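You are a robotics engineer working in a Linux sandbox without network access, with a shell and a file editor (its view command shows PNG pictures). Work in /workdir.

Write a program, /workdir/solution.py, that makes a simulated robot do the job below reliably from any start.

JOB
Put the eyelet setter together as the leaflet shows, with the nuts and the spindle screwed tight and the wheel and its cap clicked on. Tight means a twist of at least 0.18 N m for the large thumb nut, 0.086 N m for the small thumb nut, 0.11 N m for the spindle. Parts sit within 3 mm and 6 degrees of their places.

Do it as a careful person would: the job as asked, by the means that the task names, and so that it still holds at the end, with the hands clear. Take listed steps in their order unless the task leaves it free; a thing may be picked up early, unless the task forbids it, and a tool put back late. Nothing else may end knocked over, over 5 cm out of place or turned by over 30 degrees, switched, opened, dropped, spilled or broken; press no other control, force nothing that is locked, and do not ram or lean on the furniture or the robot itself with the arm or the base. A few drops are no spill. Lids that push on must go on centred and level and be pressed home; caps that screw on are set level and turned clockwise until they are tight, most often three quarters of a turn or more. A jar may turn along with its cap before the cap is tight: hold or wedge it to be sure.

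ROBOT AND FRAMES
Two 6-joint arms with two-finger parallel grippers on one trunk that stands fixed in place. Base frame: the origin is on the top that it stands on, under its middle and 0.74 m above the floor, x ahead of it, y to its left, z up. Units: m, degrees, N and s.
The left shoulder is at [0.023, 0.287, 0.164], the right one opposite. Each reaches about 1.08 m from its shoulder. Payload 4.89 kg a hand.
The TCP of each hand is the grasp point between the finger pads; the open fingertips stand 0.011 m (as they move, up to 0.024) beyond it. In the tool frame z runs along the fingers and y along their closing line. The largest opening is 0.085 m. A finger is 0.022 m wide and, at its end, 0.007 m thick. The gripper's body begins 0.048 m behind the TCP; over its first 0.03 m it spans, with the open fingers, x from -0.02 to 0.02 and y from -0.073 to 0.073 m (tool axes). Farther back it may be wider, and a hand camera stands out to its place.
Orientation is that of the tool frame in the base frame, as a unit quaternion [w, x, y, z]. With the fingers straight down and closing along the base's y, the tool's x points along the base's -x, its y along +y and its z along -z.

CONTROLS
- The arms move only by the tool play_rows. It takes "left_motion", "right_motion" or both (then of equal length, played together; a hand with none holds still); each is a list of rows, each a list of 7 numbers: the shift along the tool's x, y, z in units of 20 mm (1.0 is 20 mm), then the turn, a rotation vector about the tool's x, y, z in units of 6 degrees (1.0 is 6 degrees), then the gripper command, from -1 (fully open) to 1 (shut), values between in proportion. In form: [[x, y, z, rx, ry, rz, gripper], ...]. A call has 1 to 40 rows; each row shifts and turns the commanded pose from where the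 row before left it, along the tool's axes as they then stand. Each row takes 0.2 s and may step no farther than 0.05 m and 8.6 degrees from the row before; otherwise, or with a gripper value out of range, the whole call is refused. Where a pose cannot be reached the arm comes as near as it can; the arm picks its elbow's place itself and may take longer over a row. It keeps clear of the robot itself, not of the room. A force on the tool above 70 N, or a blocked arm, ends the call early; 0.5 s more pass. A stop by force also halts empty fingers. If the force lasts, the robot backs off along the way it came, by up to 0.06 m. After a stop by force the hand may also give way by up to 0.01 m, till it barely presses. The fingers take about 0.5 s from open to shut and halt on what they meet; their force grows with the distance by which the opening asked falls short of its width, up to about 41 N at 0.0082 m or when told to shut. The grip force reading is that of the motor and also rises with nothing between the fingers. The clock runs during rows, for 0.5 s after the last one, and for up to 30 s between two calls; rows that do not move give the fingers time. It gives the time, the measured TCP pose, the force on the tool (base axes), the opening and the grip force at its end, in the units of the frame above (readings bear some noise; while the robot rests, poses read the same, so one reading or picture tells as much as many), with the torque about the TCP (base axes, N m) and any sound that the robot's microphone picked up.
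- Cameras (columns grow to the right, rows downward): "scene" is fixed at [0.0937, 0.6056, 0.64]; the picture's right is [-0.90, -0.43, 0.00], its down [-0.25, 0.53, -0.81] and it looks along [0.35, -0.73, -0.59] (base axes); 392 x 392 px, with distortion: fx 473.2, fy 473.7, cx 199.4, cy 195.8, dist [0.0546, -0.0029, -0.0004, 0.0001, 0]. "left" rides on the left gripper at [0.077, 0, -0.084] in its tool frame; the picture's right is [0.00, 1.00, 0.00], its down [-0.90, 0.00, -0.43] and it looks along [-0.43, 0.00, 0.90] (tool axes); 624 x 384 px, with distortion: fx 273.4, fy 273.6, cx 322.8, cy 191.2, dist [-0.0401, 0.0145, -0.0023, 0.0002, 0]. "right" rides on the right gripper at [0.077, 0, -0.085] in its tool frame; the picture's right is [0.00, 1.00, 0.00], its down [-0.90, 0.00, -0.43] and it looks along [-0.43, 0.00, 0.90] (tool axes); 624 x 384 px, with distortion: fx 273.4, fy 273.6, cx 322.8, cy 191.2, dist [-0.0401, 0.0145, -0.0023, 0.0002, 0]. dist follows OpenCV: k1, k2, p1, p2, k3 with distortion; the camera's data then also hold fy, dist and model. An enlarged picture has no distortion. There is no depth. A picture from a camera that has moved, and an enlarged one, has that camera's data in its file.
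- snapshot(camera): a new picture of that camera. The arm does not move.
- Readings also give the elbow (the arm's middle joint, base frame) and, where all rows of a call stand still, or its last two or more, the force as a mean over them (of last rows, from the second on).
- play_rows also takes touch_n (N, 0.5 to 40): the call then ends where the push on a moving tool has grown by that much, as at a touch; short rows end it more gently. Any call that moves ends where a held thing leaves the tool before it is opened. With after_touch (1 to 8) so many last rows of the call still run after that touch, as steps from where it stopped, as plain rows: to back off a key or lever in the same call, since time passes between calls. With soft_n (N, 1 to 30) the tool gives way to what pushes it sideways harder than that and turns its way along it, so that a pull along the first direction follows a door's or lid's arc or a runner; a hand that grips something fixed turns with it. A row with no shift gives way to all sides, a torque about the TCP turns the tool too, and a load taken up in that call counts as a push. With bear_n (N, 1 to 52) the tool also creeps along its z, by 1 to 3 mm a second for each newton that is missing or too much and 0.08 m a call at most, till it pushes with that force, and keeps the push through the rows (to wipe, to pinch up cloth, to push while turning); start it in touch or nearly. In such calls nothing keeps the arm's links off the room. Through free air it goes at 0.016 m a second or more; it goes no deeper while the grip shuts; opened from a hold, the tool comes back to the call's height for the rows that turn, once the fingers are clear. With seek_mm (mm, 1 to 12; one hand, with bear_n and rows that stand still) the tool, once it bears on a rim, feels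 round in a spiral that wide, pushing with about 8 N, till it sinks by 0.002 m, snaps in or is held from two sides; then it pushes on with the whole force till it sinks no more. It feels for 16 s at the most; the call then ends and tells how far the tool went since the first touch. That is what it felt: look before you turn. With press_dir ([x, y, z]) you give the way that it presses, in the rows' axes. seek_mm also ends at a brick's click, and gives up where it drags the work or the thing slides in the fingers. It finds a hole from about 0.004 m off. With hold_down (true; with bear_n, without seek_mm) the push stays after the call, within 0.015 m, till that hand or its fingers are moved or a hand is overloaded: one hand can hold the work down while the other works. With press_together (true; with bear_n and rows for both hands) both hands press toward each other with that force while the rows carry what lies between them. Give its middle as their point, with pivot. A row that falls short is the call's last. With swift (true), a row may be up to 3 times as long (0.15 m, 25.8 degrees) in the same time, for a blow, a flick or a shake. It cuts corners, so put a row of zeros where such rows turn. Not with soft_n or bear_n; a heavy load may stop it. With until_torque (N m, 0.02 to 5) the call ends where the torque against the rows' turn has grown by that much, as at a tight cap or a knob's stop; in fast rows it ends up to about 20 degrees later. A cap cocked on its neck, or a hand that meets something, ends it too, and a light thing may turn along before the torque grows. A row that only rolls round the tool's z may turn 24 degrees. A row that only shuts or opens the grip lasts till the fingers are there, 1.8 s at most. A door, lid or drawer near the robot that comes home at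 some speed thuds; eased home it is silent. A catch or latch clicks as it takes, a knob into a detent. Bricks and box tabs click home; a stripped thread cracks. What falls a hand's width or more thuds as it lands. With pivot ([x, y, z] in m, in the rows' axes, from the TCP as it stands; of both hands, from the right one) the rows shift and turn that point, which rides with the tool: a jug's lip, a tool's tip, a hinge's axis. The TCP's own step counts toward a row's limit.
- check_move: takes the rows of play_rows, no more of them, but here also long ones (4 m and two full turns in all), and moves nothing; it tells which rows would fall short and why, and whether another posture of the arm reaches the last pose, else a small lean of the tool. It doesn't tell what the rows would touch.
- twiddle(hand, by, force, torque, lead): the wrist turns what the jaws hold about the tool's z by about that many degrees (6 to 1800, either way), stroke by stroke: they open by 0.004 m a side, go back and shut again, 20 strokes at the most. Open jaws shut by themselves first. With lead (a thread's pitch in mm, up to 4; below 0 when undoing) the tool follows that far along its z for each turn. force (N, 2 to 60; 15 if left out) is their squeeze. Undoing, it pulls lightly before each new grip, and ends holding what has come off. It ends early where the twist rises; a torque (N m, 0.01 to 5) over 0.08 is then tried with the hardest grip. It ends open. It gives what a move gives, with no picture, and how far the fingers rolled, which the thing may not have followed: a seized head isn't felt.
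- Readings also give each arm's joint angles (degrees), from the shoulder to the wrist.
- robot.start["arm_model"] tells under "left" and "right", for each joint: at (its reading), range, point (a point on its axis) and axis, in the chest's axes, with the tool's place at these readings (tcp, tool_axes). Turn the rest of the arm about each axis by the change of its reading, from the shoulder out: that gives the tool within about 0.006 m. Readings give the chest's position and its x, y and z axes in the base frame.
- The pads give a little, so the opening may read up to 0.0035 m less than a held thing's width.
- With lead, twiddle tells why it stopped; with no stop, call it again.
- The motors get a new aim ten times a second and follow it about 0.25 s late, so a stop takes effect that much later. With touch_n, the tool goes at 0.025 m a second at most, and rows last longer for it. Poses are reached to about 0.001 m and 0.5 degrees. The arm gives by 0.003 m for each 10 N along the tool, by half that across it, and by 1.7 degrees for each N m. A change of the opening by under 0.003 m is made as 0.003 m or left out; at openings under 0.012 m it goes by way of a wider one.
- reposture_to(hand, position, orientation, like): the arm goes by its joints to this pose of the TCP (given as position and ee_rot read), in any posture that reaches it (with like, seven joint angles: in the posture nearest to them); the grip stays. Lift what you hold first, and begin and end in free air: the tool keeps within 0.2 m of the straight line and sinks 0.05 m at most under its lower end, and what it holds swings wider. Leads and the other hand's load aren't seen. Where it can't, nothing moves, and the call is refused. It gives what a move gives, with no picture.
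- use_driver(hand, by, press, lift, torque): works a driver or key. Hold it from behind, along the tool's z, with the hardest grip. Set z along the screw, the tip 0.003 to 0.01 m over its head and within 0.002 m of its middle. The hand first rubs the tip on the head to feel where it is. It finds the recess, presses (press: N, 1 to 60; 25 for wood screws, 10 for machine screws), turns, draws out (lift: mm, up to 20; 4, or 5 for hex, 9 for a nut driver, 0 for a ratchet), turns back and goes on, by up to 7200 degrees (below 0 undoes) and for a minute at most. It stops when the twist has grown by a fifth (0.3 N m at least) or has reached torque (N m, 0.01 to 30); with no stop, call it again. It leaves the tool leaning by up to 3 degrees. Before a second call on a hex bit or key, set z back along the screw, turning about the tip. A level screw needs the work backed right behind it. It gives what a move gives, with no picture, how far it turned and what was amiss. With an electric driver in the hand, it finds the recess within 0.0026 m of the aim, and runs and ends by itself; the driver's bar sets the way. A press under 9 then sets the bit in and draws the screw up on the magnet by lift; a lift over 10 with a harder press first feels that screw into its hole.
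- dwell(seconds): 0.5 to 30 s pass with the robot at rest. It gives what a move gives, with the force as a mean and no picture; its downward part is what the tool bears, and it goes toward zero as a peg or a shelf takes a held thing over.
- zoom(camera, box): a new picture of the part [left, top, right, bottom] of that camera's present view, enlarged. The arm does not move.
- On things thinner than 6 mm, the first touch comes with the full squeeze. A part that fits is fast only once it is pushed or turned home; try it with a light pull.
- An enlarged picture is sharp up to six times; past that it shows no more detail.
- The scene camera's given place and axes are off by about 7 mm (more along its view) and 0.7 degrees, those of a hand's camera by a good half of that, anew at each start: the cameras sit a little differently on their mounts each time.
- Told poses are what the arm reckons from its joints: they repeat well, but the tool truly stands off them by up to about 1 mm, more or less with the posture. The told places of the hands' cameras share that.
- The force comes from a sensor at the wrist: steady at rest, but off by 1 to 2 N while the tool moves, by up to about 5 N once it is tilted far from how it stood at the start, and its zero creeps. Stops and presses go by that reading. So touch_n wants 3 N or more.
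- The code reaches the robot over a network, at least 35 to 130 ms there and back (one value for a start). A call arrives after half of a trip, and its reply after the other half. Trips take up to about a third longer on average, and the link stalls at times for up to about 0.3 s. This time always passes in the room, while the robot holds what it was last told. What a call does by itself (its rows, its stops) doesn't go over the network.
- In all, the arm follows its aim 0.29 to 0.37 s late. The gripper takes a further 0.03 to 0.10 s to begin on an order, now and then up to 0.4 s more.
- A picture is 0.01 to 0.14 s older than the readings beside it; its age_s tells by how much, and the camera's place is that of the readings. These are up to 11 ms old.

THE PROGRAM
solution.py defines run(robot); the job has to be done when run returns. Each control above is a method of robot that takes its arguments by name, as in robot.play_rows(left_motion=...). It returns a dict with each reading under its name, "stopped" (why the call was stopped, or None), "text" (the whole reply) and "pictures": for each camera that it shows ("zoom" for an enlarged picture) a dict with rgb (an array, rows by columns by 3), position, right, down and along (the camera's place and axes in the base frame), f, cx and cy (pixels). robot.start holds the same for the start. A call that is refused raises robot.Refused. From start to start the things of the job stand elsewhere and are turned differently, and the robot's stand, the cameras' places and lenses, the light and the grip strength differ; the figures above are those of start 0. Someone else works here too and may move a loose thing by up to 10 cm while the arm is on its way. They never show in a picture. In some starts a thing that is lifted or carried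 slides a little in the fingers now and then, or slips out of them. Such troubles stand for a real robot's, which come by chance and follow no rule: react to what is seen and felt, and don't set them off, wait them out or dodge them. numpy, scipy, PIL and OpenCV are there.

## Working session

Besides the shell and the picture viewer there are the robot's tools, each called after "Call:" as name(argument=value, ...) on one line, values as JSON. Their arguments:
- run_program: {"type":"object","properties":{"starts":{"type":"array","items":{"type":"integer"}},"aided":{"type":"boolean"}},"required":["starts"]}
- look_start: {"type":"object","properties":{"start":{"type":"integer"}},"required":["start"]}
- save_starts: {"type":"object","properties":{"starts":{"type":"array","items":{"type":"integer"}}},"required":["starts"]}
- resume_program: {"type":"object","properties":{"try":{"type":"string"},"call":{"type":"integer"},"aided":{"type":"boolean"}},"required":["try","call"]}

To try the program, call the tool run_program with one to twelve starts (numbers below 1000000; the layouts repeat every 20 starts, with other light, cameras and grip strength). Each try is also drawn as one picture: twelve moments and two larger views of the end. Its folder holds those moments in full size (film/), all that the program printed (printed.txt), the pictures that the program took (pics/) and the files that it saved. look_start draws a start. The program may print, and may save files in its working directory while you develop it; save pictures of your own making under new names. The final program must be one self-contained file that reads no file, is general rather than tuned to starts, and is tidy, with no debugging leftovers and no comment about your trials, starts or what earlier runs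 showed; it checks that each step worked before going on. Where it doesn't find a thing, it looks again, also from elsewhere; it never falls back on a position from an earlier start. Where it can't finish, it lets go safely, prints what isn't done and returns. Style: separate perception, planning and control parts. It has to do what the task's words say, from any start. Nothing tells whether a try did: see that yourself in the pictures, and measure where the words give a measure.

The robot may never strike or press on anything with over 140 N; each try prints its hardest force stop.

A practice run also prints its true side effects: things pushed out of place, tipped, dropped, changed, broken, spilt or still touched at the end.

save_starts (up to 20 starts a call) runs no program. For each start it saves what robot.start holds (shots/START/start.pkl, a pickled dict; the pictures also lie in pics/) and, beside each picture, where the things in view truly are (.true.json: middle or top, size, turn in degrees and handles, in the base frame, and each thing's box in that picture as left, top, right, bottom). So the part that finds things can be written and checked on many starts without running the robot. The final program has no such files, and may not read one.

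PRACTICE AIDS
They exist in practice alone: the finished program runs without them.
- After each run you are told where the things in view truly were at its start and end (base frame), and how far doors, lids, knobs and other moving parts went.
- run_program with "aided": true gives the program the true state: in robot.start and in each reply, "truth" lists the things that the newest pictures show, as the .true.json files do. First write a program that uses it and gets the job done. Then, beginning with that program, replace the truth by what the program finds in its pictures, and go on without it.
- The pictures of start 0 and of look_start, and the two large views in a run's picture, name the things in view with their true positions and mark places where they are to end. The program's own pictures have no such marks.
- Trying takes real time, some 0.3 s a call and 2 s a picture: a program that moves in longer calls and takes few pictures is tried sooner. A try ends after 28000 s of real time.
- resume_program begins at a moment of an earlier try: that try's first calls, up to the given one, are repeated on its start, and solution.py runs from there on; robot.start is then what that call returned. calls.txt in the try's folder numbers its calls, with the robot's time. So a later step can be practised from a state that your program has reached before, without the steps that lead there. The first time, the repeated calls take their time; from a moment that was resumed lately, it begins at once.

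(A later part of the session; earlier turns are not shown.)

```bash
cd /workdir && cat src/a_head.py src/b_shapes.py src/c_things.py src/d_see.py
```

```text
"""Puts the eyelet setter together with two arms and their hand cameras.

Parts of this file: geometry, the models of the things, perception, planning, control, the job.
Lengths are in metres unless they are marked as millimetres; angles are in degrees.
"""
from collections import Counter
from contextlib import suppress
from dataclasses import dataclass, field
from functools import cached_property, lru_cache
from itertools import chain, cycle, islice, product

import cv2
import numpy as np
from numpy.lib.stride_tricks import sliding_window_view
from scipy import ndimage
from scipy.linalg import block_diag
from scipy.optimize import Bounds, LinearConstraint, milp
from scipy.spatial.transform import Rotation

# ======================================================================================
# Geometry
# ======================================================================================

MM = 0.001
X, Y, Z = np.eye(3)


def unit(v):
    v = np.asarray(v, float)
    return v / np.maximum(np.linalg.norm(v, axis=-1, keepdims=True), 1e-12)


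def norm(v):
    return float(np.linalg.norm(v))


def turn(axis, degrees):
    return Rotation.from_rotvec(unit(axis) * np.radians(degrees)).as_matrix()


def turn_between(a, b):
    """The smallest rotation that takes direction a to direction b."""
    a, b = unit(a), unit(b)
    axis = np.cross(a, b)
    if norm(axis) < 1e-9:
        axis = np.cross(a, X if abs(a[0]) < 0.9 else Y)
    return turn(axis, angle_between(a, b))


def angle_between(a, b):
    return float(np.degrees(np.arccos(np.clip(unit(a) @ unit(b), -1, 1))))


def heading(v):
    return float(np.degrees(np.arctan2(v[1], v[0])))


def wrap(degrees, period=360):
    return (degrees + period / 2) % period - period / 2


def circle(radius, count):
    """Level shifts of this length, evenly all round."""
    return [turn(Z, 360 * i / count) @ X * radius for i in range(count)]


class Pose:
    """A rigid frame: rotation R and origin p."""

    def __init__(self, p=(0, 0, 0), R=None):
        self.p = np.array(p, float)
        self.R = np.eye(3) if R is None else np.array(R, float)

    def __matmul__(self, other):
        R = self.R @ other.R
        return Pose(self.at(other.p), R @ (1.5 * np.eye(3) - 0.5 * R.T @ R))     # keeps rounding errors from growing

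    def inverse(self):
        return Pose(-self.R.T @ self.p, self.R.T)

    def at(self, points):
        return np.asarray(points, float) @ self.R.T + self.p

    def local(self, points):
        return (np.asarray(points, float) - self.p) @ self.R

    def shifted(self, shift):
        return Pose(self.p + shift, self.R)

    def turned(self, rotation, about=None):
        about = self.p if about is None else about
        return Pose(about + rotation @ (self.p - about), rotation @ self.R)

    def nudged(self, twist):
        """Shifted by twist[:3] and turned about its origin by twist[3:] (radians)."""
        return Pose(self.p + twist[:3], Rotation.from_rotvec(twist[3:]).as_matrix() @ self.R)

    @property
    def axis(self):
        return self.R[:, 2]

    @property
    def tilt(self):
        return angle_between(self.axis, Z)

    @property
    def yaw(self):
        return heading(self.R[:, 0])



# ======================================================================================
# Shapes (given in millimetres)
# ======================================================================================

def ring(radius, z, count, centre=(0, 0)):
    """Points of a level circle and its tangents there."""
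    a = (np.arange(count) + 0.5) * 2 * np.pi / count
    points = np.c_[centre[0] + radius * np.cos(a), centre[1] + radius * np.sin(a), np.full(count, z)]
    return points, np.c_[-np.sin(a), np.cos(a), np.zeros(count)]


def line(a, b, spacing):
    """Points of a straight edge, short of its ends, and its direction there."""
    count = int(np.clip(norm(b - a) / spacing, 1, 48))
    t = ((np.arange(count) + 0.5) / count)[:, None]
    return a + t * (b - a), np.tile(unit(b - a), (count, 1))


class Turned:
    """A round solid. Its profile lists (radius, height) from the foot to the top."""

    def __init__(self, *profile, centre=(0, 0)):
        self.profile = np.array(profile, float) * MM
        self.centre = np.array(centre, float) * MM
        widest = self.profile[:, 0].max()
        self.low = np.r_[self.centre - widest, self.profile[0, 1]]
        self.high = np.r_[self.centre + widest, self.profile[-1, 1]]
        self.creases = [ring(r, z, int(np.clip(r / (0.3 * MM), 12, 64)), self.centre) for r, z in self.profile]
        self.hulls = [np.vstack([ring(r0, z0, 20, self.centre)[0], ring(r1, z1, 20, self.centre)[0]])
                      for (r0, z0), (r1, z1) in zip(self.profile, self.profile[1:]) if z1 > z0]

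    def contains(self, points, margin=0.0):
        r, z = self.profile.T
        radius = np.interp(points[..., 2], z + 1e-8 * np.arange(len(z)), r)
        across = np.hypot(points[..., 0] - self.centre[0], points[..., 1] - self.centre[1])
        return (across < radius + margin) & (points[..., 2] > z[0] - margin) & (points[..., 2] < z[-1] + margin)

    def flanks(self, eye):
        """The lines along which the round sides turn away from the eye."""
        lines = []
        toward = eye[:2] - self.centre
        for (r0, z0), (r1, z1) in zip(self.profile, self.profile[1:]):
            if z1 - z0 < 2.5 * MM:
                continue
            grazing = (r0 + (r1 - r0) * (eye[2] - z0) / (z1 - z0)) / max(norm(toward), 1e-9)
            if abs(grazing) >= 1:
                continue
            for side in (1, -1):
                a = np.arctan2(toward[1], toward[0]) + side * np.arccos(grazing)
                out = np.array([np.cos(a), np.sin(a)])
                lines.append(line(np.r_[self.centre + r0 * out, z0], np.r_[self.centre + r1 * out, z1], 1.6 * MM))
        return lines


class Block:
    """A box between two corners."""

    def __init__(self, corner, opposite):
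        self.low, self.high = np.minimum(corner, opposite) * MM, np.maximum(corner, opposite) * MM
        self.hulls = [np.array([np.where([i & 1, i & 2, i & 4], self.high, self.low) for i in range(8)])]

    @cached_property
    def creases(self):
        corners = self.hulls[0]
        return [line(corners[i], corners[i | bit], 2.2 * MM) for i in range(8) for bit in (1, 2, 4) if not i & bit]

    def contains(self, points, margin=0.0):
        return ((points > self.low - margin) & (points < self.high + margin)).all(axis=-1)

    def flanks(self, eye):
        return []


def slab(length, width, height):
    return Block((-length / 2, -width / 2, 0), (length / 2, width / 2, height))


def bore(diameter, foot, top, centre=(0, 0)):
    return Turned((diameter / 2, foot), (diameter / 2, top), centre=centre)


class Shape:
    """Solids with bores through them."""

    def __init__(self, solids, bores=()):
        self.solids, self.bores = list(solids), list(bores)
        self.hulls = [hull for solid in self.solids for hull in solid.hulls]
        self.vertices = np.vstack(self.hulls)
        self.lows, self.highs = np.array([s.low for s in self.solids]), np.array([s.high for s in self.solids])
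        self.low, self.high = self.lows.min(axis=0), self.highs.max(axis=0)
        self.middle = (self.low + self.high) / 2
        self.radius = float(np.linalg.norm(self.vertices - self.middle, axis=1).max())

    @cached_property
    def skin(self):
        """Points all over the surface."""
        points = [p for solid in self.solids for p, _ in solid.creases]
        for solid in self.solids:
            step = max(3 * MM, norm(solid.high - solid.low) / 45)
            axes = [np.linspace(a, b, int((b - a) / step) + 2) for a, b in zip(solid.low, solid.high)]
            grid = np.stack(np.meshgrid(*axes), axis=-1).reshape(-1, 3)
            points.append(grid[solid.contains(grid, 0.1 * MM) & ~solid.contains(grid, -step)])
        return np.vstack(points)

    def contains(self, points, margin=0.0):
        inside = np.any([solid.contains(points, margin) for solid in self.solids], axis=0)
        for hole in self.bores:
            inside &= ~hole.contains(points, -margin)
        return inside

    def edges(self, eye):
        """Points and tangents of all creases and of the outline as seen from the eye, hidden ones too."""
        found = [edge for part in self.solids + self.bores for edge in part.creases]
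        found += [edge for solid in self.solids for edge in solid.flanks(eye)]
        return np.vstack([p for p, _ in found]), np.vstack([t for _, t in found])

    def hides(self, points, eye, margin=-0.12 * MM):
        """Which of the points lie behind this shape, grown by the margin, as seen from the eye."""
        rays = eye - points
        hidden = np.zeros(len(points), bool)
        spans = (np.array([self.lows - margin, self.highs + margin])[:, :, None] - points) / (rays + 1e-12)
        enters = np.maximum(spans.min(axis=0).max(axis=-1), 0)
        leaves = np.minimum(spans.max(axis=0).min(axis=-1), 1)
        for solid, enter, leave in zip(self.solids, enters, leaves):
            crossing = (leave > enter) & ~hidden
            if crossing.any():
                along = enter[crossing, None] + (leave - enter)[crossing, None] * np.linspace(0.1, 0.99, 20) ** 2
                samples = points[crossing, None] + along[..., None] * rays[crossing, None]
                inside = solid.contains(samples, margin)
                for hole in self.bores:
                    inside &= ~hole.contains(samples, -margin)
                hidden[crossing] = inside.any(axis=1)
        return hidden

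    def distance(self, points):
        """From each point to the nearest of the boxes around the solids."""
        outside = np.maximum(self.lows[:, None] - points, points - self.highs[:, None])
        return np.where((outside < 0).all(axis=-1), outside.max(axis=-1),
                        np.linalg.norm(np.maximum(outside, 0), axis=-1)).min(axis=0)


# ======================================================================================
# The things of the job
# ======================================================================================

@dataclass(frozen=True)
class Hold:
    """A stretch of a thing, along its z, that the jaws can close on."""
    width: float
    low: float
    high: float


@dataclass(frozen=True, eq=False)
class Kind:
    """A sort of thing. Its frame stands in the middle of its foot, with z up as it is when fitted."""
    name: str
    shape: Shape
    colour: str = None
    holds: tuple = ()               # the best first
    tips: float = 0.0               # z of the fingertips in a straight grasp
    round: bool = True
    reversible: bool = False        # fits as well upside down
    shank: float = 0.0              # so much of it goes into a holder
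    soft: bool = False
    crisp: float = 1.0              # how well its edges show in a picture

    @property
    def width(self):
        return self.holds[0].width


def part(name, colour, solids, bores, holds, tips, shank=0, **traits):
    holds = tuple(Hold(*np.multiply(hold, MM)) for hold in holds)
    return Kind(name, Shape(solids, bores), colour, holds, tips * MM, shank=shank * MM, **traits)


def thumb_nut(radius, collar):
    return Turned((collar, 0), (collar, 4), (radius, 4), (radius, 13), (radius - 1, 14))


def bar_holes(outer, inner):
    return [bore(outer, 0, 14, (48, 0)), bore(outer, 0, 14, (-48, 0)), bore(inner, 0, 14)]


FENCE = part("cloth fence", "red", [slab(71.7, 17.7, 14)], [bore(7, 0, 14, (20, 0)), bore(6.2, 0, 14, (-24, 0))],
             holds=[(18, 0, 14)], tips=3, round=False, reversible=True)
DIE = part("lower die", "brass",
           [Turned((4.8, 0), (6, 1.2), (6, 16), (11, 16), (11, 27.4), (10.4, 28), (3.5, 28), (3.5, 30.2), (2, 32))], [],
           holds=[(22, 16, 28), (12, 0, 16)], tips=18.5, shank=16)
SMALL_NUT = part("small thumb nut", "black", [thumb_nut(11, 7)], [bore(6.7, 0, 14)], holds=[(22, 4, 13)], tips=3)
SPRING = part("return spring", "steel", [Turned((10.3, 0), (10.3, 39))], [bore(14.6, 0, 39)],
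              holds=[(20.6, 0, 40)], tips=30, reversible=True, crisp=0.75)
RAM = part("ram plate", "steel", [slab(127.5, 31.5, 14)], bar_holes(13.6, 13.1),
           holds=[(32, 0, 14)], tips=3, round=False, reversible=True)
BUFFER = part("buffer", "orange", [Turned((10, 0), (11, 1), (11, 11), (10, 12))], [bore(13, 0, 12)],
              holds=[(22, 1, 11)], tips=2.5, reversible=True, soft=True)
PUNCH = part("top punch", "black", [Turned((5, 0), (6, 1), (6, 26), (10, 26), (10, 36.4), (9.4, 37))], [],
             holds=[(20, 26, 37), (12, 0, 26)], tips=28, shank=26)
YOKE = part("yoke", "green", [slab(127.6, 33.5, 14)], bar_holes(9.2, 13.3),
            holds=[(34, 0, 14)], tips=3, round=False, reversible=True)
LARGE_NUT = part("large thumb nut", "brass", [thumb_nut(14, 9)], [bore(8.6, 0, 14)], holds=[(28, 4, 13)], tips=3)
SPINDLE = part("spindle", "steel",
               [Turned((4.6, 0), (5.6, 1.2), (5.6, 22), (13, 22), (13, 42), (5, 42), (5, 55), (4, 56))], [],
               holds=[(26, 22, 42), (11.5, 0, 22), (10, 42, 56)], tips=31, shank=22, crisp=0.8)
WHEEL = part("hand wheel", "black",
             [Turned((29, 0), (29, 12), (27, 14), (9.5, 14), (9.5, 16), (3.5, 16), (3.5, 20.2), (2.7, 21))], [],
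             holds=[(58, 0, 12)], tips=3)
CAP = part("hub cap", "red", [Turned((9.5, 0), (9.5, 8.5), (7, 12))], [], holds=[(19, 0, 8.5)], tips=1.5)

COLUMN = (5.9, 22), (5.9, 96.2), (5, 97.1), (3.9, 97.1), (3.9, 123), (3, 123.9)
BASE = Kind("base", Shape([slab(109.35, 149.15, 22), Turned(*COLUMN, centre=(-12, 48)), Turned(*COLUMN, centre=(-12, -48)),
                           Turned((2.5, 22), (2.5, 37.9), (1.7, 38.7), centre=(36, 24)),
                           Turned((2.85, 22), (2.85, 47), (2, 47.8), centre=(36, -20))],
                          [bore(13, 0, 22, (-12, 0))]), "green", round=False)
PLATE = Kind("the base's plate", Shape(BASE.shape.solids[:1]))
POSTS = Kind("what stands out from it", Shape(BASE.shape.solids[1:] + BASE.shape.bores))
HOLDER = Kind("holder", Shape([Turned((16, 0), (16, 28))], [bore(13.3, 0, 28)]), "wood")
MAT_TOP = 9 * MM
MAT = Kind("mat", Shape([slab(520, 700, MAT_TOP / MM)]), round=False)
LEAFLET = Kind("leaflet", Shape([Block((0, -210, -4), (328, 210, 0))]), round=False)
MAST = Kind("mast", Shape([Turned((46, 0), (46, 30), (26, 30), (26, 900), centre=(-10, 0)), Block((-80, -28, 0), (76, 28, 125))]))
ARM_FOOT = Kind("arm's foot", Shape([Turned((80, 0), (80, 230))]))
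WAITING_ARM = Kind("waiting arm", Shape([Turned((130, 0), (130, 600))]))


@dataclass(frozen=True)
class Step:
    """One part of the leaflet. Places are in millimetres in the base's frame."""
    kind: Kind
    host: Kind                      # what it goes on or into
    place: tuple                    # of its foot when it is fitted
    entry: float                    # height of its foot where it first meets the host
    catch: float = 0.0              # height of its foot where its thread or its snap begins
    pitch: float = 0.0
    twist: float = 0.0              # N m that count as tight
    short: float = 0.0              # it has to be let go so far above its place

    @property
    def seat(self):
        return Pose(np.array(self.place) * MM, turn(Z, 0 if self.kind.round else -90))

    @property
    def way(self):
        """How far it goes down from where it first meets the host."""
        return (self.entry - self.place[2]) * MM

    @property
    def last_stretch(self):
        """How much of that way it doesn't go by being lowered."""
        return (self.catch - self.place[2] if self.catch else self.short) * MM


STEPS = (
    Step(FENCE, BASE, (36, 0, 22), entry=48),
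    Step(DIE, BASE, (-12, 0, 6), entry=22),
    Step(SMALL_NUT, BASE, (36, -20, 36), entry=48, catch=42, pitch=1.0, twist=0.086),
    Step(SPRING, BASE, (-12, 48, 22), entry=124, short=4),
    Step(SPRING, BASE, (-12, -48, 22), entry=124, short=4),
    Step(RAM, BASE, (-12, 0, 62), entry=124),
    Step(BUFFER, BASE, (-12, 48, 76), entry=124),
    Step(BUFFER, BASE, (-12, -48, 76), entry=124),
    Step(PUNCH, RAM, (-12, 0, 50), entry=76),
    Step(YOKE, BASE, (-12, 0, 97), entry=124),
    Step(LARGE_NUT, BASE, (-12, 48, 111), entry=124, catch=118.5, pitch=1.25, twist=0.18),
    Step(LARGE_NUT, BASE, (-12, -48, 111), entry=124, catch=118.5, pitch=1.25, twist=0.18),
    Step(SPINDLE, YOKE, (-12, 0, 89), entry=111, catch=100, pitch=1.75, twist=0.11),
    Step(WHEEL, SPINDLE, (-12, 0, 131), entry=145, catch=132.5),
    Step(CAP, WHEEL, (-12, 0, 147), entry=152, catch=148),
)

WIDEST_GAP = 0.085


def tip_reach(gap):
    """How far the fingertips stand beyond the TCP."""
    return float(np.interp(gap / MM, [0, 20, 30, 40, 50, 60, 70, 85], [24.1, 24, 23.5, 22.5, 21, 18.9, 16.3, 10.7])) * MM


def finger_boxes(gap):
    """The fingers and their links in the tool frame."""
    half, tip = gap / 2 / MM, tip_reach(gap) / MM
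    boxes = []
    for side in (1, -1):
        boxes += [Block((-11, side * half, tip), (11, side * (half + 7.5), tip - 38)),
                  Block((-11, side * half, tip - 6), (11, side * (half + 15), tip - 38)),
                  Block((-14, side * half, tip - 32), (14, side * (half + 29), tip - 57)),
                  Block((-19, side * half, -32), (19, side * max(half + 29, 55), -48))]
    return boxes + [Block((-20, -75, -48), (20, 75, -103))]


@lru_cache(maxsize=64)
def gripper_shape(gap):
    return Shape(finger_boxes(gap) + [Block((-56, -15, -84), (-28, 15, -123)), Block((62, -15, -80), (101, 15, -122)),
                                      Block((-38, -38, -103), (62, 38, -190))])


@dataclass(eq=False)
class Thing:
    kind: Kind
    pose: Pose
    score: float = 0.0

    @property
    def middle(self):
        return self.pose.at(self.kind.shape.middle)

    @property
    def top(self):
        return float(self.pose.at(self.kind.shape.vertices)[:, 2].max())

    @property
    def skin(self):
        return self.pose.at(self.kind.shape.skin)

    def overlaps(self, other):
        """Whether the two could not both be where they are."""
        if norm(self.middle - other.middle) > self.kind.shape.radius + other.kind.shape.radius:
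            return False
        return any(a.kind.shape.contains(a.pose.local(b.skin), -0.5 * MM).mean() > 0.08
                   or norm(a.middle - b.middle) < 6 * MM for a, b in ((self, other), (other, self)))

    def hides(self, points, eye, margin):
        return self.kind.shape.hides(self.pose.local(points), self.pose.local(eye), margin)


# ======================================================================================
# Perception: pictures, and fitting shapes to their edges
# ======================================================================================

def told_camera(picture):
    axes = np.array([picture["right"], picture["down"], picture["along"]]).T
    return Pose(picture["position"], Rotation.from_matrix(axes).as_matrix())


@dataclass
class CameraFix:
    """How a hand's camera really sits, in the frame in which it is told to sit."""
    pose: Pose = field(default_factory=Pose)


class View:
    """A picture without distortion, and the camera that took it."""

    def __init__(self, picture, fix, tool, gap):
        self.picture, self.fix, self.tool, self.gap = picture, fix, tool, gap
        self.rgb = np.ascontiguousarray(picture["rgb"])
        self.f, self.centre = picture["f"], np.array([picture["cx"], picture["cy"]])
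        self.size = np.array(self.rgb.shape[1::-1])
        self.told = told_camera(picture)
        self.smooth = cv2.GaussianBlur(self.rgb.astype(np.float32), (0, 0), 0.8)
        self.fingers = Thing(Kind("fingers", Shape(finger_boxes(gap))), tool)

    @property
    def pose(self):
        return self.told @ self.fix.pose

    @cached_property
    def colours(self):
        return colour_masks(self)

    def shrunk(self, scale):
        rgb = cv2.resize(self.rgb, None, fx=scale, fy=scale, interpolation=cv2.INTER_AREA)
        cx, cy = (self.centre + 0.5) * scale - 0.5
        return View({**self.picture, "rgb": rgb, "f": self.f * scale, "cx": cx, "cy": cy}, self.fix, self.tool, self.gap)

    def project(self, points):
        seen = self.pose.local(points)
        return seen[..., :2] / np.maximum(seen[..., 2:], 1e-3) * self.f + self.centre

    def shows(self, pixels, border=3):
        return ((pixels > border) & (pixels < self.size - 1 - border)).all(axis=-1)

    def pixel_size(self, point):
        return max(float(self.pose.local(point)[2]), 0.02) / self.f

    def on_level(self, pixels, z):
        """Where the rays through the pixels meet the level z."""
        pose = self.pose
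        flat = (np.asarray(pixels, float) - self.centre) / self.f
        rays = np.concatenate([flat, np.ones_like(flat[..., :1])], axis=-1) @ pose.R.T
        return pose.p + rays * (z - pose.p[2]) / np.minimum(rays[..., 2:], -0.05)

    def sample(self, image, pixels):
        pixels = pixels.astype(np.float32)
        return cv2.remap(image, pixels[..., 0], pixels[..., 1], cv2.INTER_LINEAR, borderMode=cv2.BORDER_REPLICATE)

    def cover(self, things, grown=0):
        """The pixels that the things take up, and those so many pixels around them."""
        mask = np.zeros(self.rgb.shape[:2], np.uint8)
        for thing in things:
            for hull in thing.kind.shape.hulls:
                pixels = np.clip(self.project(thing.pose.at(hull)), -2e4, 2e4)
                cv2.fillConvexPoly(mask, cv2.convexHull(pixels.round().astype(np.int32)), 1)
        if grown:
            mask = cv2.dilate(mask, cv2.getStructuringElement(cv2.MORPH_ELLIPSE, (2 * grown + 1, 2 * grown + 1)))
        return mask.astype(bool)

    def outline(self, thing, others=()):
        """The points of a thing's edges that this picture shows, and their tangents, in the thing's frame."""
        eye = self.pose.p
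        points, tangents = thing.kind.shape.edges(thing.pose.local(eye))
        rays = unit(points - thing.pose.local(eye))
        keep = self.shows(self.project(thing.pose.at(points))) & (np.abs((rays * tangents).sum(axis=1)) < 0.98)
        points, tangents = points[keep], tangents[keep]
        keep = ~thing.kind.shape.hides(points, thing.pose.local(eye))
        toward = unit(eye - thing.middle)
        for other in (self.fingers, *others):
            apart = norm(np.cross(other.middle - thing.middle, toward))
            if other is not thing and apart < other.kind.shape.radius + thing.kind.shape.radius:
                margin = 1.0 * MM if other is self.fingers else -0.12 * MM
                keep[keep] = ~other.hides(thing.pose.at(points[keep]), eye, margin)
        return points[keep], tangents[keep]

    def normals(self, points, tangents):
        pixels = self.project(points)
        along = unit(self.project(points + tangents * 0.1 * MM) - pixels)
        return pixels, np.c_[-along[:, 1], along[:, 0]]

    def nearest_edges(self, pixels, normals, reach):
        """Along each normal: how many pixels away the likeliest edge lies, and how clear it is (0 to 1)."""
        steps = np.arange(-reach - 2, reach + 3)
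        along = np.c_[normals[:, 1], -normals[:, 0]]
        strips = [self.sample(self.smooth, (pixels + side * along)[:, None] + normals[:, None] * steps[:, None])
                  for side in (-1.5, 0, 1.5)]
        profile = sum(strips) / 3
        across = np.linalg.norm(profile[:, 2:] - profile[:, :-2], axis=2) / 2
        askew = np.linalg.norm(strips[2] - strips[0], axis=2)[:, 2:-2] / 3
        slope, steps = across[:, 1:-1], steps[2:-2]
        peak = (slope >= across[:, :-2]) & (slope > across[:, 2:])
        clear = peak * slope ** 2 / (slope ** 2 + (2 * askew) ** 2 + 9)
        best = (clear * slope / (slope + 5) * np.exp(-(steps / reach) ** 2)).argmax(axis=1)
        rows = np.arange(len(best))
        a, b, c = (across[rows, best + k] for k in range(3))
        return steps[best] + np.clip((a - c) / np.minimum(2 * (a - 2 * b + c), -1e-6), -0.5, 0.5), clear[rows, best]


def leeway(across=50.0, up=0.4, tilt=0.15, spin=30.0):
    """How far a pose may be off: millimetres along, and degrees about, the level axes and the vertical."""
    return np.r_[across * MM, across * MM, up * MM, np.radians([tilt, tilt, spin])]


def twist_between(a, b):
    return np.r_[b.p - a.p, Rotation.from_matrix(b.R @ a.R.T).as_rotvec()]


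def edge_equations(view, pose, points, tangents, reach):
    """How the edge points move with a twist of the pose and of the camera, where they should go, and their weight."""
    points = pose.at(points)
    pixels, normals = view.normals(points, tangents @ pose.R.T)
    size = view.pixel_size(points.mean(axis=0))
    offsets, clear = view.nearest_edges(pixels, normals, int(np.clip(np.ceil(reach / size), 2, 40)))
    seen = view.pose.local(points)
    in_camera = np.c_[normals, -(normals * seen[:, :2]).sum(axis=1) / seen[:, 2]] * view.f / seen[:, 2:]
    in_world = in_camera @ view.pose.R.T
    turned = view.fix.pose.R.T
    jacobian = np.c_[in_world, np.cross(points - pose.p, in_world), -in_camera @ turned,
                     -np.cross(seen, in_camera) @ turned]
    noise = max(0.6, 0.15 * MM / size)
    return jacobian / noise, offsets / noise, clear * min(1.0, 60 / len(points)), np.full(len(points), reach / size / noise)


def fit(views, things, spread, reach=2.0 * MM, others=(), near=None, fix=None, axes=np.eye(3)):
    """Moves the things, as one body, till their edges lie on those of the pictures; gives their new poses.

    spread says how far they may be off along and about the axes, and near = (point, distance) favours the edges
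    around a point. With fix, the camera's mount is put right as well.
    """
    first = Pose(things[0].middle)
    frame, relative = first, [first.inverse() @ thing.pose for thing in things]
    unknowns = 12 if fix else 6
    weighed = block_diag(axes, axes, np.eye(6)) / np.r_[spread, [6 * MM] * 3, np.radians([0.6] * 3)]
    stiffness = (weighed @ weighed.T)[:unknowns, :unknowns]
    reaches = np.r_[np.geomspace(reach, 0.3 * MM, 4 + int(np.log2(1 + reach / MM))), 0.3 * MM]
    for step, reach in enumerate(reaches):
        if step % 3 == 0:
            moved = [Thing(thing.kind, frame @ pose) for thing, pose in zip(things, relative)]
            outlines = []
            for view in views:
                found = [(pose, *view.outline(thing, [*moved, *others])) for thing, pose in zip(moved, relative)]
                points = np.vstack([pose.at(p) for pose, p, _ in found])
                if len(points) >= 8:
                    outlines.append((view, points, np.vstack([t @ pose.R.T for pose, _, t in found])))
        if not outlines:
            break
        equations = [edge_equations(view, frame, points, tangents, reach) for view, points, tangents in outlines]
        jacobian, offsets, weights, scale = (np.concatenate(column) for column in zip(*equations))
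        jacobian = jacobian[:, :unknowns]
        if near:
            apart = np.linalg.norm(frame.at(np.vstack([points for _, points, _ in outlines])) - near[0], axis=1)
            weights = weights * 4 / (1 + (apart / near[1]) ** 4)
        so_far = np.r_[twist_between(first, frame), twist_between(Pose(), fix.pose) if fix else []]
        change = np.zeros(unknowns)
        for shrink in 0.7 ** np.arange(1, 7):
            robust = weights / (1 + ((offsets - jacobian @ change) / np.maximum(1.0, scale * shrink)) ** 2)
            change = np.linalg.solve(jacobian.T @ (jacobian * robust[:, None]) + stiffness,
                                     jacobian.T @ (robust * offsets) - stiffness @ so_far)
        frame = frame.nudged(change[:6])
        if fix:
            fix.pose = fix.pose.nudged(change[6:])
    return [frame @ pose for pose in relative]
```

```bash
cd /workdir && cat src/e_find.py
```

```text
# ======================================================================================
# Perception: finding things
# ======================================================================================

DIRECTIONS = 8


def colour_masks(view):
    """Where the picture could show each material, glare and reflections allowed for."""
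    hue, sat, value = cv2.split(cv2.cvtColor(view.smooth / 255, cv2.COLOR_RGB2HSV))

    def tint(first, last, palest, deepest=1.0):
        return ((hue - first) % 360 < last - first) & (sat >= palest) & (sat <= deepest)

    white = (value > 0.9) & (sat < 0.14)
    glints = cv2.dilate(cv2.morphologyEx(value, cv2.MORPH_TOPHAT, np.ones((7, 7))), np.ones((3, 3))) > 0.12
    return {"red": tint(-25, 13, 0.1), "orange": tint(10, 35, 0.38), "brass": tint(25, 75, 0.1) | white,
            "green": tint(100, 182, 0.15), "wood": tint(20, 65, 0.1, 0.7) | white,
            "black": ((value < 0.38) | ((sat < 0.24) & (value < 0.75))) & ~glints,
            "steel": (sat < 0.22) | tint(185, 260, 0) | tint(15, 65, 0, 0.55) | (value < 0.3),
            "mat": tint(190, 226, 0.12, 0.52) & (value > 0.3),
            "table": tint(22, 66, 0.03, 0.58) & (value > 0.4)}


def edge_maps(view):
    """For each of some directions, how clear an edge lies across it at or beside each pixel; and the edges' strength."""
    dx, dy = (cv2.Sobel(view.smooth, cv2.CV_32F, *order, scale=1 / 8) for order in ((1, 0), (0, 1)))
    xx, yy, xy = (dx * dx).sum(axis=2), (dy * dy).sum(axis=2), (dx * dy).sum(axis=2)
    power = np.hypot(xx - yy, 2 * xy)
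    angle = np.arctan2(2 * xy, xx - yy) / 2
    grid = np.stack(np.meshgrid(*map(np.arange, view.size)), axis=-1)
    step = np.stack([np.cos(angle), np.sin(angle)], axis=-1)
    ridge = (power >= view.sample(power, grid + step)) & (power >= view.sample(power, grid - step))
    clear = ridge * power / (power + 40)
    maps = [cv2.dilate(clear * np.cos(angle - k * np.pi / DIRECTIONS) ** 12, np.ones((3, 3))) for k in range(DIRECTIONS)]
    return np.array([cv2.GaussianBlur(m.astype(np.float32), (0, 0), 0.7) for m in maps]), np.sqrt(power)


def edge_match(view, thing, others=()):
    """How much of a thing's outline a picture bears out, from 0 to 1; None if it shows too little of it."""
    points, tangents = view.outline(thing, others)
    if len(points) < 25:
        return None
    pixels, normals = view.normals(thing.pose.at(points), tangents @ thing.pose.R.T)
    slack = max(0.9, 0.35 * MM / view.pixel_size(thing.middle))
    offsets, clear = view.nearest_edges(pixels, normals, int(np.ceil(1.5 * slack)))
    return float((clear * np.exp(-0.5 * (offsets / slack) ** 2)).mean()) / thing.kind.crisp


def match(view, thing, others=()):
    """The same, lowered where the colour is wrong."""
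    edges = edge_match(view, thing, others)
    if edges is None:
        return None
    eye = view.pose.p
    before = [other for other in others if norm(other.middle - eye) < norm(thing.middle - eye) and other.kind.colour]
    holes = [Thing(Kind("hole", Shape([hole])), thing.pose) for hole in thing.kind.shape.bores]
    tinted = view.colours[thing.kind.colour][view.cover([thing]) & ~view.cover([view.fingers, *holes, *before])]
    return edges * min(1.0, (tinted.sum() + 1) / (len(tinted) + 1) / 0.65)


def attitudes(kind, stage):
    """The ways in which a thing may lie. Stage 0: as it is laid out; 1: fallen over; 2: leaning on something."""
    step = min(15.0, 0.25 / kind.shape.radius)
    half_turn = not kind.round and kind is not FENCE

    def around(rotation, step=step, whole=360):
        return [turn(Z, yaw) @ rotation for yaw in np.arange(0, whole, step)]

    if not kind.round:
        tilts = [[np.eye(3)], [turn(X, 90)], [turn(X, a) for a in (30, 60, 120, 150)]][stage]
        return [R for tilt in tilts for R in around(tilt, whole=180 if half_turn else 360)]
    if kind is SPINDLE:
        return [around(turn(Y, 90)), [np.eye(3), turn(Y, 180)], around(turn(Y, 70)) + around(turn(Y, 110))][stage]
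    if stage == 0:
        return [np.eye(3)]
    if stage == 1:
        return around(turn(Y, 90), whole=180) if kind.reversible else around(turn(Y, 90)) + [turn(Y, 180)]
    return [R for tilt in range(18, 80 if kind.reversible else 170, 18) for R in around(turn(Y, tilt), 24)]


class Search:
    """One picture, prepared for the search of things that lie on the bench."""

    PAD = 130

    def __init__(self, view, bench):
        self.bench = bench
        middle = view.on_level(view.size / 2, 0)
        self.view = view = view.shrunk(min(1.0, view.pixel_size(middle) / (0.9 * MM)))
        maps, strength = edge_maps(view)
        plain = view.colours["table"]
        for ground, colour in ((bench.mat, "mat"), (bench.plate, "green")):
            cover = view.cover([ground])
            rim = cv2.morphologyEx(cover.astype(np.uint8), cv2.MORPH_GRADIENT, np.ones((7, 7))).astype(bool)
            plain = np.where(cover, view.colours[colour], plain) | rim
        odd = cv2.morphologyEx((~plain | (strength > 25)).astype(np.uint8), cv2.MORPH_CLOSE, np.ones((5, 5)))
        known = [view.fingers, Thing(POSTS, bench.base.pose), *(thing for thing in bench.things if thing is not bench.base)]
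        places = view.on_level(np.stack(np.meshgrid(*map(np.arange, view.size)), axis=-1), 0)
        self.free = odd.astype(bool) & ~view.cover(known, 2) & bench.holds(places)
        maps[:, view.cover(known)] = 0.25
        self.maps = np.pad(maps, ((0, 0), (self.PAD,) * 2, (self.PAD,) * 2), constant_values=0.25)

    def strike_out(self, thing):
        self.free &= ~self.view.cover([thing], 2)

    def windows(self, colour):
        """Boxes of pixels in which the middle of a thing of that colour could be."""
        mask = cv2.morphologyEx((self.free & self.view.colours[colour]).astype(np.uint8), cv2.MORPH_CLOSE, np.ones((15, 15)))
        mask = cv2.morphologyEx(mask, cv2.MORPH_OPEN, np.ones((7, 7)))
        for rows, columns in ndimage.find_objects(ndimage.label(mask)[0]):
            us, vs = (np.linspace(s.start, s.stop, (s.stop - s.start) // 50 + 2).astype(int) for s in (columns, rows))
            for u0, u1 in zip(us, us[1:]):
                for v0, v1 in zip(vs, vs[1:]):
                    if mask[v0:v1, u0:u1].sum() > 40:
                        yield u0, v0, u1, v1

    def guesses(self, kind, rotations):
        """For each window the best rough pose."""
        view, shape = self.view, kind.shape
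        tinted = np.pad((self.free & view.colours[kind.colour]).astype(np.float32), self.PAD)
        for u0, v0, u1, v1 in self.windows(kind.colour):
            anchor = np.array([u0 + u1, v0 + v1]) // 2
            floor = self.bench.floor(view.on_level(anchor, self.bench.plate.top + 8 * MM))
            if floor <= MAT_TOP:
                floor = min(self.bench.floor(view.on_level(anchor, 15 * MM)), MAT_TOP)
            maps = sliding_window_view(self.maps, (v1 - v0, u1 - u0), axis=(1, 2))
            tints = sliding_window_view(tinted, (v1 - v0, u1 - u0))

            def corners(pixels):
                return (np.clip(np.round(pixels - anchor), -self.PAD, self.PAD).astype(int) + self.PAD + [u0, v0]).T[::-1]

            best = None
            for rotation in rotations:
                height = floor - ((shape.vertices - shape.middle) @ rotation[2]).min()
                pose = Pose(view.on_level(anchor, height) - rotation @ shape.middle, rotation)
                points, tangents, face = rough_looks(shape, tuple(np.round(unit(pose.local(view.pose.p) - shape.middle) * 6)))
                pixels, normals = view.normals(pose.at(points), tangents @ rotation.T)
                bins = np.round(np.arctan2(normals[:, 1], normals[:, 0]) / np.pi * DIRECTIONS).astype(int) % DIRECTIONS
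                total = maps[(bins, *corners(pixels))].mean(axis=0)
                total *= np.minimum(1.0, tints[tuple(corners(view.project(pose.at(face))))].mean(axis=0) / 0.6)
                if best is None or total.max() > best.score:
                    v, u = np.unravel_index(total.argmax(), total.shape)
                    middle = view.on_level([u0 + u, v0 + v], height)
                    best = Thing(kind, Pose(middle - rotation @ shape.middle, rotation), float(total.max()))
            yield best


def some(items, count):
    """So many of the items at most, evenly spread, with the first and the last."""
    return [items[i] for i in np.linspace(0, len(items) - 1, min(len(items), count)).astype(int)]


@lru_cache(maxsize=None)
def rough_looks(shape, direction):
    """Some of the edge points that a shape shows from afar, their tangents, and some points within its outline."""
    eye = shape.middle + 0.4 * unit(direction)
    points, tangents = shape.edges(eye)
    shown = some(np.flatnonzero(~shape.hides(points, eye) & (np.abs(tangents @ unit(direction)) < 0.97)), 90)
    inner = shape.middle + 0.8 * (shape.skin - shape.middle)
    return points[shown], tangents[shown], inner[some(np.flatnonzero(shape.contains(inner, MM)), 30)]


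def alike(a, b, distance):
    axis = 2 if a.kind.round else 0
    return norm(a.middle - b.middle) < distance and angle_between(a.pose.R[:, axis], b.pose.R[:, axis]) < 22


def confirm(views, guess, others, spread, reach=3 * MM):
    """Fits a guess to each picture that shows it; gives the fit that they bear out best, with their mean score."""
    fits = []
    for view in views:
        if view.shows(view.project(guess.middle), 8):
            thing = Thing(guess.kind, fit([view], [guess], spread, reach, others)[0])
            thing.score = match(view, thing, others)
            fits += [thing] * (thing.score is not None)
    fits.sort(key=lambda thing: -thing.score)
    scores = [np.mean([other.score if alike(thing, other, 7 * MM) else min(other.score, 0.2) for other in fits]) for thing in fits]
    return Thing(guess.kind, fits[np.argmax(scores)].pose, float(max(scores))) if fits else Thing(guess.kind, guess.pose)


STAGE_LEEWAY = leeway(5, 0.5, 0.3, 10), leeway(5, 1, 4, 10), leeway(5, 5, 15, 15)


def distinct(guesses, count):
    """The best guesses, without those that repeat a better one."""
    kept = []
    for guess in sorted(guesses, key=lambda guess: -guess.score):
        if not any(alike(guess, other, 4 * MM) for other in kept):
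            kept.append(guess)
    return kept[:count]
```

```bash
cd /workdir && cat src/e_know.py src/g_control.py
```

```text
def best_explanation(candidates, wanted, least):
    """The set of candidates with the best scores in which none overlap and no kind is there too often."""
    if not candidates:
        return []
    rows = [[thing.kind is kind for thing in candidates] for kind in wanted]
    limits = list(wanted.values())
    for i, a in enumerate(candidates):
        for b in candidates[:i]:
            if a.overlaps(b):
                rows.append([thing is a or thing is b for thing in candidates])
                limits.append(1)
    gains = np.array([thing.score - 0.8 * least for thing in candidates])
    chosen = milp(-gains, constraints=LinearConstraint(np.array(rows, float), ub=limits), integrality=1, bounds=Bounds(0, 1)).x
    return [thing for thing, take in zip(candidates, chosen) if take > 0.5]


def right_way_up(thing):
    """Turns a thing's frame over if it fits as well that way and stands nearer upright then."""
    if thing.kind.reversible and thing.pose.tilt > 90:
        thing.pose = thing.pose.turned(turn(thing.pose.R[:, 0], 180), thing.middle)
    return thing


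def find_base(view):
    """Rough places of what could be the base, the likeliest first."""
    mask = cv2.morphologyEx(view.colours["green"].astype(np.uint8), cv2.MORPH_OPEN, np.ones((3, 3)))
    slab_size = BASE.shape.solids[0].high - BASE.shape.solids[0].low
    places = []
    for contour in cv2.findContours(mask, cv2.RETR_EXTERNAL, cv2.CHAIN_APPROX_NONE)[0]:
        points = view.on_level(contour[:, 0], MAT_TOP + slab_size[2])[:, :2]
        middle, sides, yaw = cv2.minAreaRect(points.astype(np.float32))
        misfit = norm(np.sort(sides) - slab_size[:2])
        if misfit < 0.06:
            places.append((misfit, Pose([*middle, MAT_TOP], turn(Z, yaw + 90 * (sides[0] > sides[1])))))
    return [pose for _, pose in sorted(places, key=lambda place: place[0])]


class Bench:
    """What is known of the work place and of where the parts are."""

    def __init__(self, base, arm_feet):
        self.base = Thing(BASE, base)
        self.mat = Thing(MAT, Pose(base.p + [0.09, 0, -MAT_TOP]))
        self.leaflet = Thing(LEAFLET, Pose(base.p + [0.157, 0, 0], turn(Y, -54)))
        self.mast = Thing(MAST, Pose())
        self.robot = [self.mast] + [Thing(ARM_FOOT, Pose([*foot[:2], 0])) for foot in arm_feet]
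        self.holders, self.loose, self.fitted = [], [], []

    @property
    def setter(self):
        return [self.base, *self.fitted]

    @property
    def plate(self):
        return Thing(PLATE, self.base.pose)

    @property
    def things(self):
        return [*self.setter, *self.holders, *self.loose, self.leaflet, *self.robot]

    @property
    def top(self):
        return max(thing.top for thing in self.setter)

    def missing(self):
        return Counter(step.kind for step in STEPS) - Counter(thing.kind for thing in self.loose + self.fitted)

    def floor(self, points, margin=0.0):
        """The height of what lies under points: the table, the mat or the base's plate."""
        height = 0.0
        for ground, top in ((self.mat, MAT_TOP), (self.plate, MAT_TOP + PLATE.shape.high[2])):
            over = (np.abs(ground.pose.local(points)[..., :2]) < ground.kind.shape.high[:2] + margin).all(axis=-1)
            height = np.where(over, top, height)
        return height[()]

    def holds(self, points):
        """Whether parts could lie at these places."""
        return (points[..., 0] > 0.02) & (np.abs(points[..., 1] - self.mat.pose.p[1]) < 0.42)

    def empty_holders(self, but):
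        taken = [thing.middle for thing in self.loose if thing is not but]
        return [holder for holder in self.holders if all(norm((holder.middle - middle)[:2]) > 0.015 for middle in taken)]

    def in_holder(self, kind, holder):
        return Pose(holder.pose.p + Z * (HOLDER.shape.high[2] - kind.shank))

    def fit_furniture(self, views):
        self.mat.pose = fit(views, [self.mat], leeway(30, 0.01, 0.01, 3), 15 * MM, self.things)[0]
        self.leaflet.pose = fit(views, [self.leaflet], leeway(30, 0.01, 0.5, 3), 15 * MM)[0]

    def search(self, views, bars=(0.42, 0.42, 0.3)):
        """Looks in the pictures for the parts that aren't accounted for; bars are the least scores of each stage."""
        searches = [Search(view, self) for view in views]
        candidates = []
        for stage, least in enumerate(bars):
            wanted = self.missing() + Counter({HOLDER: 4 * (not self.holders)})
            for kind, count in wanted.items():
                guesses = [guess for search in searches for guess in search.guesses(kind, attitudes(kind, stage))]
                for guess in distinct(guesses, count + 4):
                    candidates.append(confirm(views, guess, self.things, STAGE_LEEWAY[stage]))
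            self.adopt(candidates, wanted, least, searches)
            candidates += [confirm(views, Thing(kind, self.in_holder(kind, holder)), self.things, leeway(0.5))
                           for kind in self.missing() if kind.shank for holder in self.holders if stage == 0]
            self.adopt(candidates, self.missing(), least, searches)
            if not self.missing():
                break

    def adopt(self, candidates, wanted, least, searches):
        possible = [thing for thing in candidates
                    if thing.kind in wanted and thing.score > least and not any(map(thing.overlaps, self.things))]
        for thing in best_explanation(possible, wanted, least):
            (self.holders if thing.kind is HOLDER else self.loose).append(right_way_up(thing))
            for search in searches:
                search.strike_out(thing)

    def move_setter(self, pose):
        """Puts the base there, and with it all that is fitted."""
        change = pose @ self.base.pose.inverse()
        for thing in self.setter:
            thing.pose = change @ thing.pose

    def locate_setter(self, view, point, others=()):
        """Finds the base anew in a picture, most exactly around a point; True if the picture bears it out."""
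        others, before, fits = [*self.loose, *self.holders, *others], self.base.pose, []
        for shift in [np.zeros(3), *circle(0.012, 6), *circle(0.028, 10)]:
            self.move_setter(before.shifted(shift))
            for reach, near in ((8 * MM if fits else 5 * MM, None), (1 * MM, (point, 0.07))):
                self.move_setter(fit([view], self.setter, leeway(10, 0.01, 0.01, 5), reach, others, near)[0])
            fits.append(Thing(BASE, self.base.pose, edge_match(view, self.base, [*self.fitted, *others]) or 0.0))
            if fits[-1].score > 0.48:
                break
        best = max(fits, key=lambda found: found.score + 0.03 * (found is fits[0]))
        self.base.score = best.score
        self.move_setter(best.pose if best.score > 0.3 else before)
        return best.score > 0.3

    def seat(self, step):
        """Where the step's part belongs."""
        seat = self.base.pose @ step.seat
        if step.host is not BASE:
            host = self.host(step)
            seat.p[:2] = host.pose.at(Z * host.kind.shape.high[2])[:2]
        return seat

    def host(self, step):
        return next(thing for thing in self.setter if thing.kind is step.host)

    def look_above_seat(self, views, step, heights):
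        """The step's part at whichever of these heights above its place the pictures bear out best."""
        fits = [confirm(views, Thing(step.kind, self.seat(step).shifted(Z * height)), self.setter, leeway(0.6, 0.05, 0.05, 1), MM)
                for height in heights]
        return max(fits, key=lambda thing: thing.score + 0.1 * (thing is fits[0]))


def turned_over(thing):
    """The poses in which a thing looks much the same."""
    kind, pose = thing.kind, thing.pose
    if kind is FENCE:
        return [pose.turned(turn(pose.axis, 180), thing.middle)]
    hold = kind.holds[0]
    pivot = pose.at(Z * (hold.low + hold.high) / 2) if abs(pose.tilt - 90) < 20 else thing.middle
    return [] if kind.reversible else [pose.turned(turn(pose.R[:, 0], 180), pivot)]


def look_closely(view, thing, others):
    """A resting thing's exact pose and score, from a picture taken close by."""
    fits = [confirm([view], Thing(thing.kind, pose), others, leeway(8, 0.05, 0.05, 10))
            for pose in (thing.pose, *turned_over(thing))]
    fits = [confirm([view], found, others, leeway(2, 0.05, 0.05, 3)) for found in fits]
    return max(fits, key=lambda found: found.score)


def look_in_jaws(view, kind, held, others=(), slide=0.0, reach=2 * MM):
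    """A thing that the jaws hold about so, with its pose in the tool frame.

    It may be off across the jaws, and with slide also along the tool and turned about the closing line.
    """
    spread = np.r_[6 * MM, 0.5 * MM, (0.05 + 6 * slide) * MM, np.radians([0.1, 0.1 + 15 * slide, 0.1])]
    thing = Thing(kind, fit([view], [Thing(kind, view.tool @ held)], spread, reach, others, axes=view.tool.R)[0])
    return Thing(kind, view.tool.inverse() @ thing.pose, edge_match(view, thing, others) or 0.0)


@dataclass(eq=False)
class Load(Thing):
    """A part in the hand, with its pose in the tool frame."""
    width: float = 0.0
    view: View = None               # taken when the pose was known
    seen: Thing = None              # as it looked then

    def follow(self, view, others):
        """Brings the pose up to date with a new picture, from how the looks have changed."""
        now = look_in_jaws(view, self.kind, self.seen.pose, others)
        if norm(now.middle - self.seen.middle) > 0.45 * MM or now.score < 0.75 * self.seen.score:
            before = look_in_jaws(self.view, self.kind, self.seen.pose, slide=1)
            starts = [before.pose.turned(turn(Y, angle), Z * tip_reach(self.width) * 0.8) for angle in (0, -12, 12)]
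            now = max((look_in_jaws(view, self.kind, start, others, 1, reach * MM) for start in starts for reach in (2, 7)),
                      key=lambda thing: thing.score)
            self.pose = now.pose @ before.pose.inverse() @ self.pose
            self.view, self.seen = view, now
        self.score = now.score

# ======================================================================================
# Control
# ======================================================================================

ROW_SHIFT, ROW_TURN, MOST_ROWS = 0.02, 6.0, 40
GIVE = 0.4 * MM                     # of the arm along the tool, for each newton
READING_NOISE = np.diag(np.repeat([0.3 * MM, np.radians(0.12)], 3) ** 2)


def rows_between(start, poses, openings):
    """The rows of play_rows that lead from start through the poses, each with its opening of the jaws."""
    rows = []
    for pose, opening in zip(poses, np.broadcast_to(openings, len(poses))):
        step = start.inverse() @ pose
        spin = np.degrees(Rotation.from_matrix(step.R).as_rotvec())
        rows.append(np.r_[step.p / ROW_SHIFT, spin / ROW_TURN, np.clip(1 - 2 * opening / WIDEST_GAP, -1, 1)].round(7).tolist())
        start = pose
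    return rows


def rolled(start, degrees, step=23.5):
    """The poses of a clockwise roll about the tool's axis."""
    count = int(np.ceil(abs(degrees) / step))
    return [start.turned(turn(start.axis, degrees * (i + 1) / count)) for i in range(count)]


class Hand:
    """One arm: its readings and the moves that it can make.

    Rows start from the commanded pose, which can't be read. So it is tracked here as aim, with the covariance doubt.
    """

    def __init__(self, robot, side):
        self.robot, self.side = robot, side
        self.arm = Arm(robot.start, side)
        self.opening = WIDEST_GAP
        self.snaps = 0              # heard so far
        self.read(robot.start)
        self.lose_aim()
        picture = robot.start["pictures"][side]
        self.lens = picture["f"], np.array([picture["cx"], picture["cy"]]), np.array(picture["rgb"].shape[1::-1])
        self.told_mount = self.arm.tool_at_start.inverse() @ told_camera(picture)
        self.fix = CameraFix()

    # ---- readings

    def read(self, reply):
        w, x, y, z = reply[self.side + "_ee_rot"]
        self.pose = Pose(reply[self.side + "_position"], Rotation.from_quat([x, y, z, w]).as_matrix())
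        self.force = np.array(reply[self.side + "_force"])
        self.torque = np.array(reply[self.side + "_wrist_torque"])
        self.gap = reply[self.side + "_finger_gap"]
        self.stopped = reply["stopped"]
        self.snaps += "snap" in reply.get("heard", "")

    def learn_aim(self):
        """Takes a reading in free air as one more noisy measure of the commanded pose."""
        if not self.is_at(self.aim):
            return self.lose_aim()
        gain = self.doubt @ np.linalg.inv(self.doubt + READING_NOISE)
        self.aim = self.aim.nudged(gain @ twist_between(self.aim, self.pose))
        self.doubt = self.doubt - gain @ self.doubt + 0.02 * READING_NOISE

    def lose_aim(self):
        """After a call that moved the commanded pose by itself."""
        self.aim, self.doubt = self.pose, READING_NOISE

    def rest(self, seconds=0.5):
        """Gives the mean force at rest."""
        self.read(self.robot.dwell(seconds=seconds))
        return self.force

    # ---- moves

    def play(self, poses, openings=None, **options):
        """Runs one call through the poses; True if nothing stopped it."""
        rows = rows_between(self.aim, poses, self.opening if openings is None else openings)
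        self.read(self.robot.play_rows(**{self.side + "_motion": rows}, **options))
        lever = np.eye(6)
        lever[:3, 3:] = np.cross(np.eye(3), poses[-1].p - self.aim.p).T
        self.aim, self.doubt = poses[-1], lever @ self.doubt @ lever.T
        if openings is not None:
            self.opening = openings[-1]
        if self.stopped and "touch_n" not in options:
            self.lose_aim()
        return self.stopped is None

    def travel(self, *goals, step=0.04):
        """Goes through the goals in free air; True if the hand arrived."""
        for way in (goals, goals[-1:]):
            poses = self.arm.path(self.aim, way, step)
            for first in range(0, len(poses), MOST_ROWS):
                if not self.play(poses[first:first + MOST_ROWS]):
                    return False
            if not self.is_at(self.aim):
                self.rest(1.0)
            self.learn_aim()
            if self.is_at(goals[-1]):
                return True
        return False

    def is_at(self, pose):
        miss = twist_between(pose, self.pose)
        return norm(miss[:3]) < 3 * MM and norm(miss[3:]) < np.radians(1.5)

    def feel_down(self, goal, heights, newtons):
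        """Goes through heights above the goal, a row each, until something is felt; True if it was."""
        for first in range(0, len(heights), MOST_ROWS):
            if not self.play([goal.shifted(Z * height) for height in heights[first:first + MOST_ROWS]], touch_n=newtons):
                self.aim = goal.shifted(Z * (self.pose.p[2] - goal.p[2]))
                self.doubt[2, 2] += READING_NOISE[2, 2]
                return True
        return False

    def nudge(self, shift):
        """A small move, after which the readings are a steady mean."""
        self.play([self.aim.shifted(shift)] * 4)

    def feel_round(self, newtons, radii):
        """Bears on what the tool has met and slides round on it, ever wider, until it sinks; True if it did."""
        centre, level = self.aim, self.pose.p[2]
        for shift in chain([np.zeros(3)], *(circle(radius, round(5.5 * radius / MM)) for radius in radii)):
            self.play([centre.shifted(shift - Z * newtons * GIVE)] * 2)
            if level - self.pose.p[2] > max(0.8 * MM, 0.4 * newtons * GIVE):
                return True
        self.nudge(centre.p - self.aim.p)
        return False

    def press(self, newtons):
        """Pushes down harder and harder, up to this force, until something snaps; then eases off."""
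        snaps, start, idle = self.snaps, self.aim.p[2], self.force[2]
        while self.snaps == snaps and self.force[2] - idle < newtons and start - self.pose.p[2] < 6 * MM:
            self.nudge(-Z * 1.5 * MM)
            if self.stopped:
                break
        self.nudge(Z * (self.pose.p[2] - self.aim.p[2]))

    def jaws(self, opening):
        self.play([self.aim], [opening])

    def regrip(self, pose, wide, tight):
        """Lets go, rolls back to the pose, and takes hold again."""
        poses = self.arm.path(self.aim, [self.aim.turned(turn_between(self.aim.axis, pose.axis))], 0.01)
        poses += self.arm.path(poses[-1], [Pose(pose.p, poses[-1].R), pose], 0.01)
        self.play([self.aim, *poses, pose, pose], [wide] * (len(poses) + 2) + [tight])

    def twist(self, degrees, torque):
        """Rolls clockwise until the torque has grown by so much; True if it has."""
        if self.play(rolled(self.aim, degrees), until_torque=torque):
            return False
        self.rest()
        self.lose_aim()
        return True

    def wind_up(self, degrees, torque):
        """Rolls clockwise bit by bit until it bears this torque; gives the most that it bore."""
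        most = 0.0
        for pose in rolled(self.aim, degrees, 2.0):
            self.play([pose] * 2)
            most = max(most, self.torque[2])
            if most > torque:
                break
        return most

    def can_reach(self, *goals):
        rows = rows_between(self.aim, some(self.arm.path(self.aim, goals, 0.04), MOST_ROWS), self.opening)
        try:
            return "fall short" not in self.robot.check_move(**{self.side + "_motion": rows})["text"]
        except self.robot.Refused:
            return False

    # ---- camera

    @property
    def camera(self):
        return self.pose @ self.told_mount @ self.fix.pose

    def photo(self, point, width):
        """An enlarged picture that shows about this width around a point."""
        f, centre, size = self.lens
        seen = self.camera.local(point)
        half = np.clip(f * width / seen[2], size[0] / 6, size[0]) * size / size[0] / 2
        middle = np.clip(centre + f * seen[:2] / seen[2], half, size - half)
        box = [float(v) for v in (*(middle - half), *(middle + half))]
        picture = self.robot.zoom(camera=self.side, box=box)["pictures"]["zoom"]
        return View(picture, self.fix, told_camera(picture) @ self.told_mount.inverse(), self.gap)
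```

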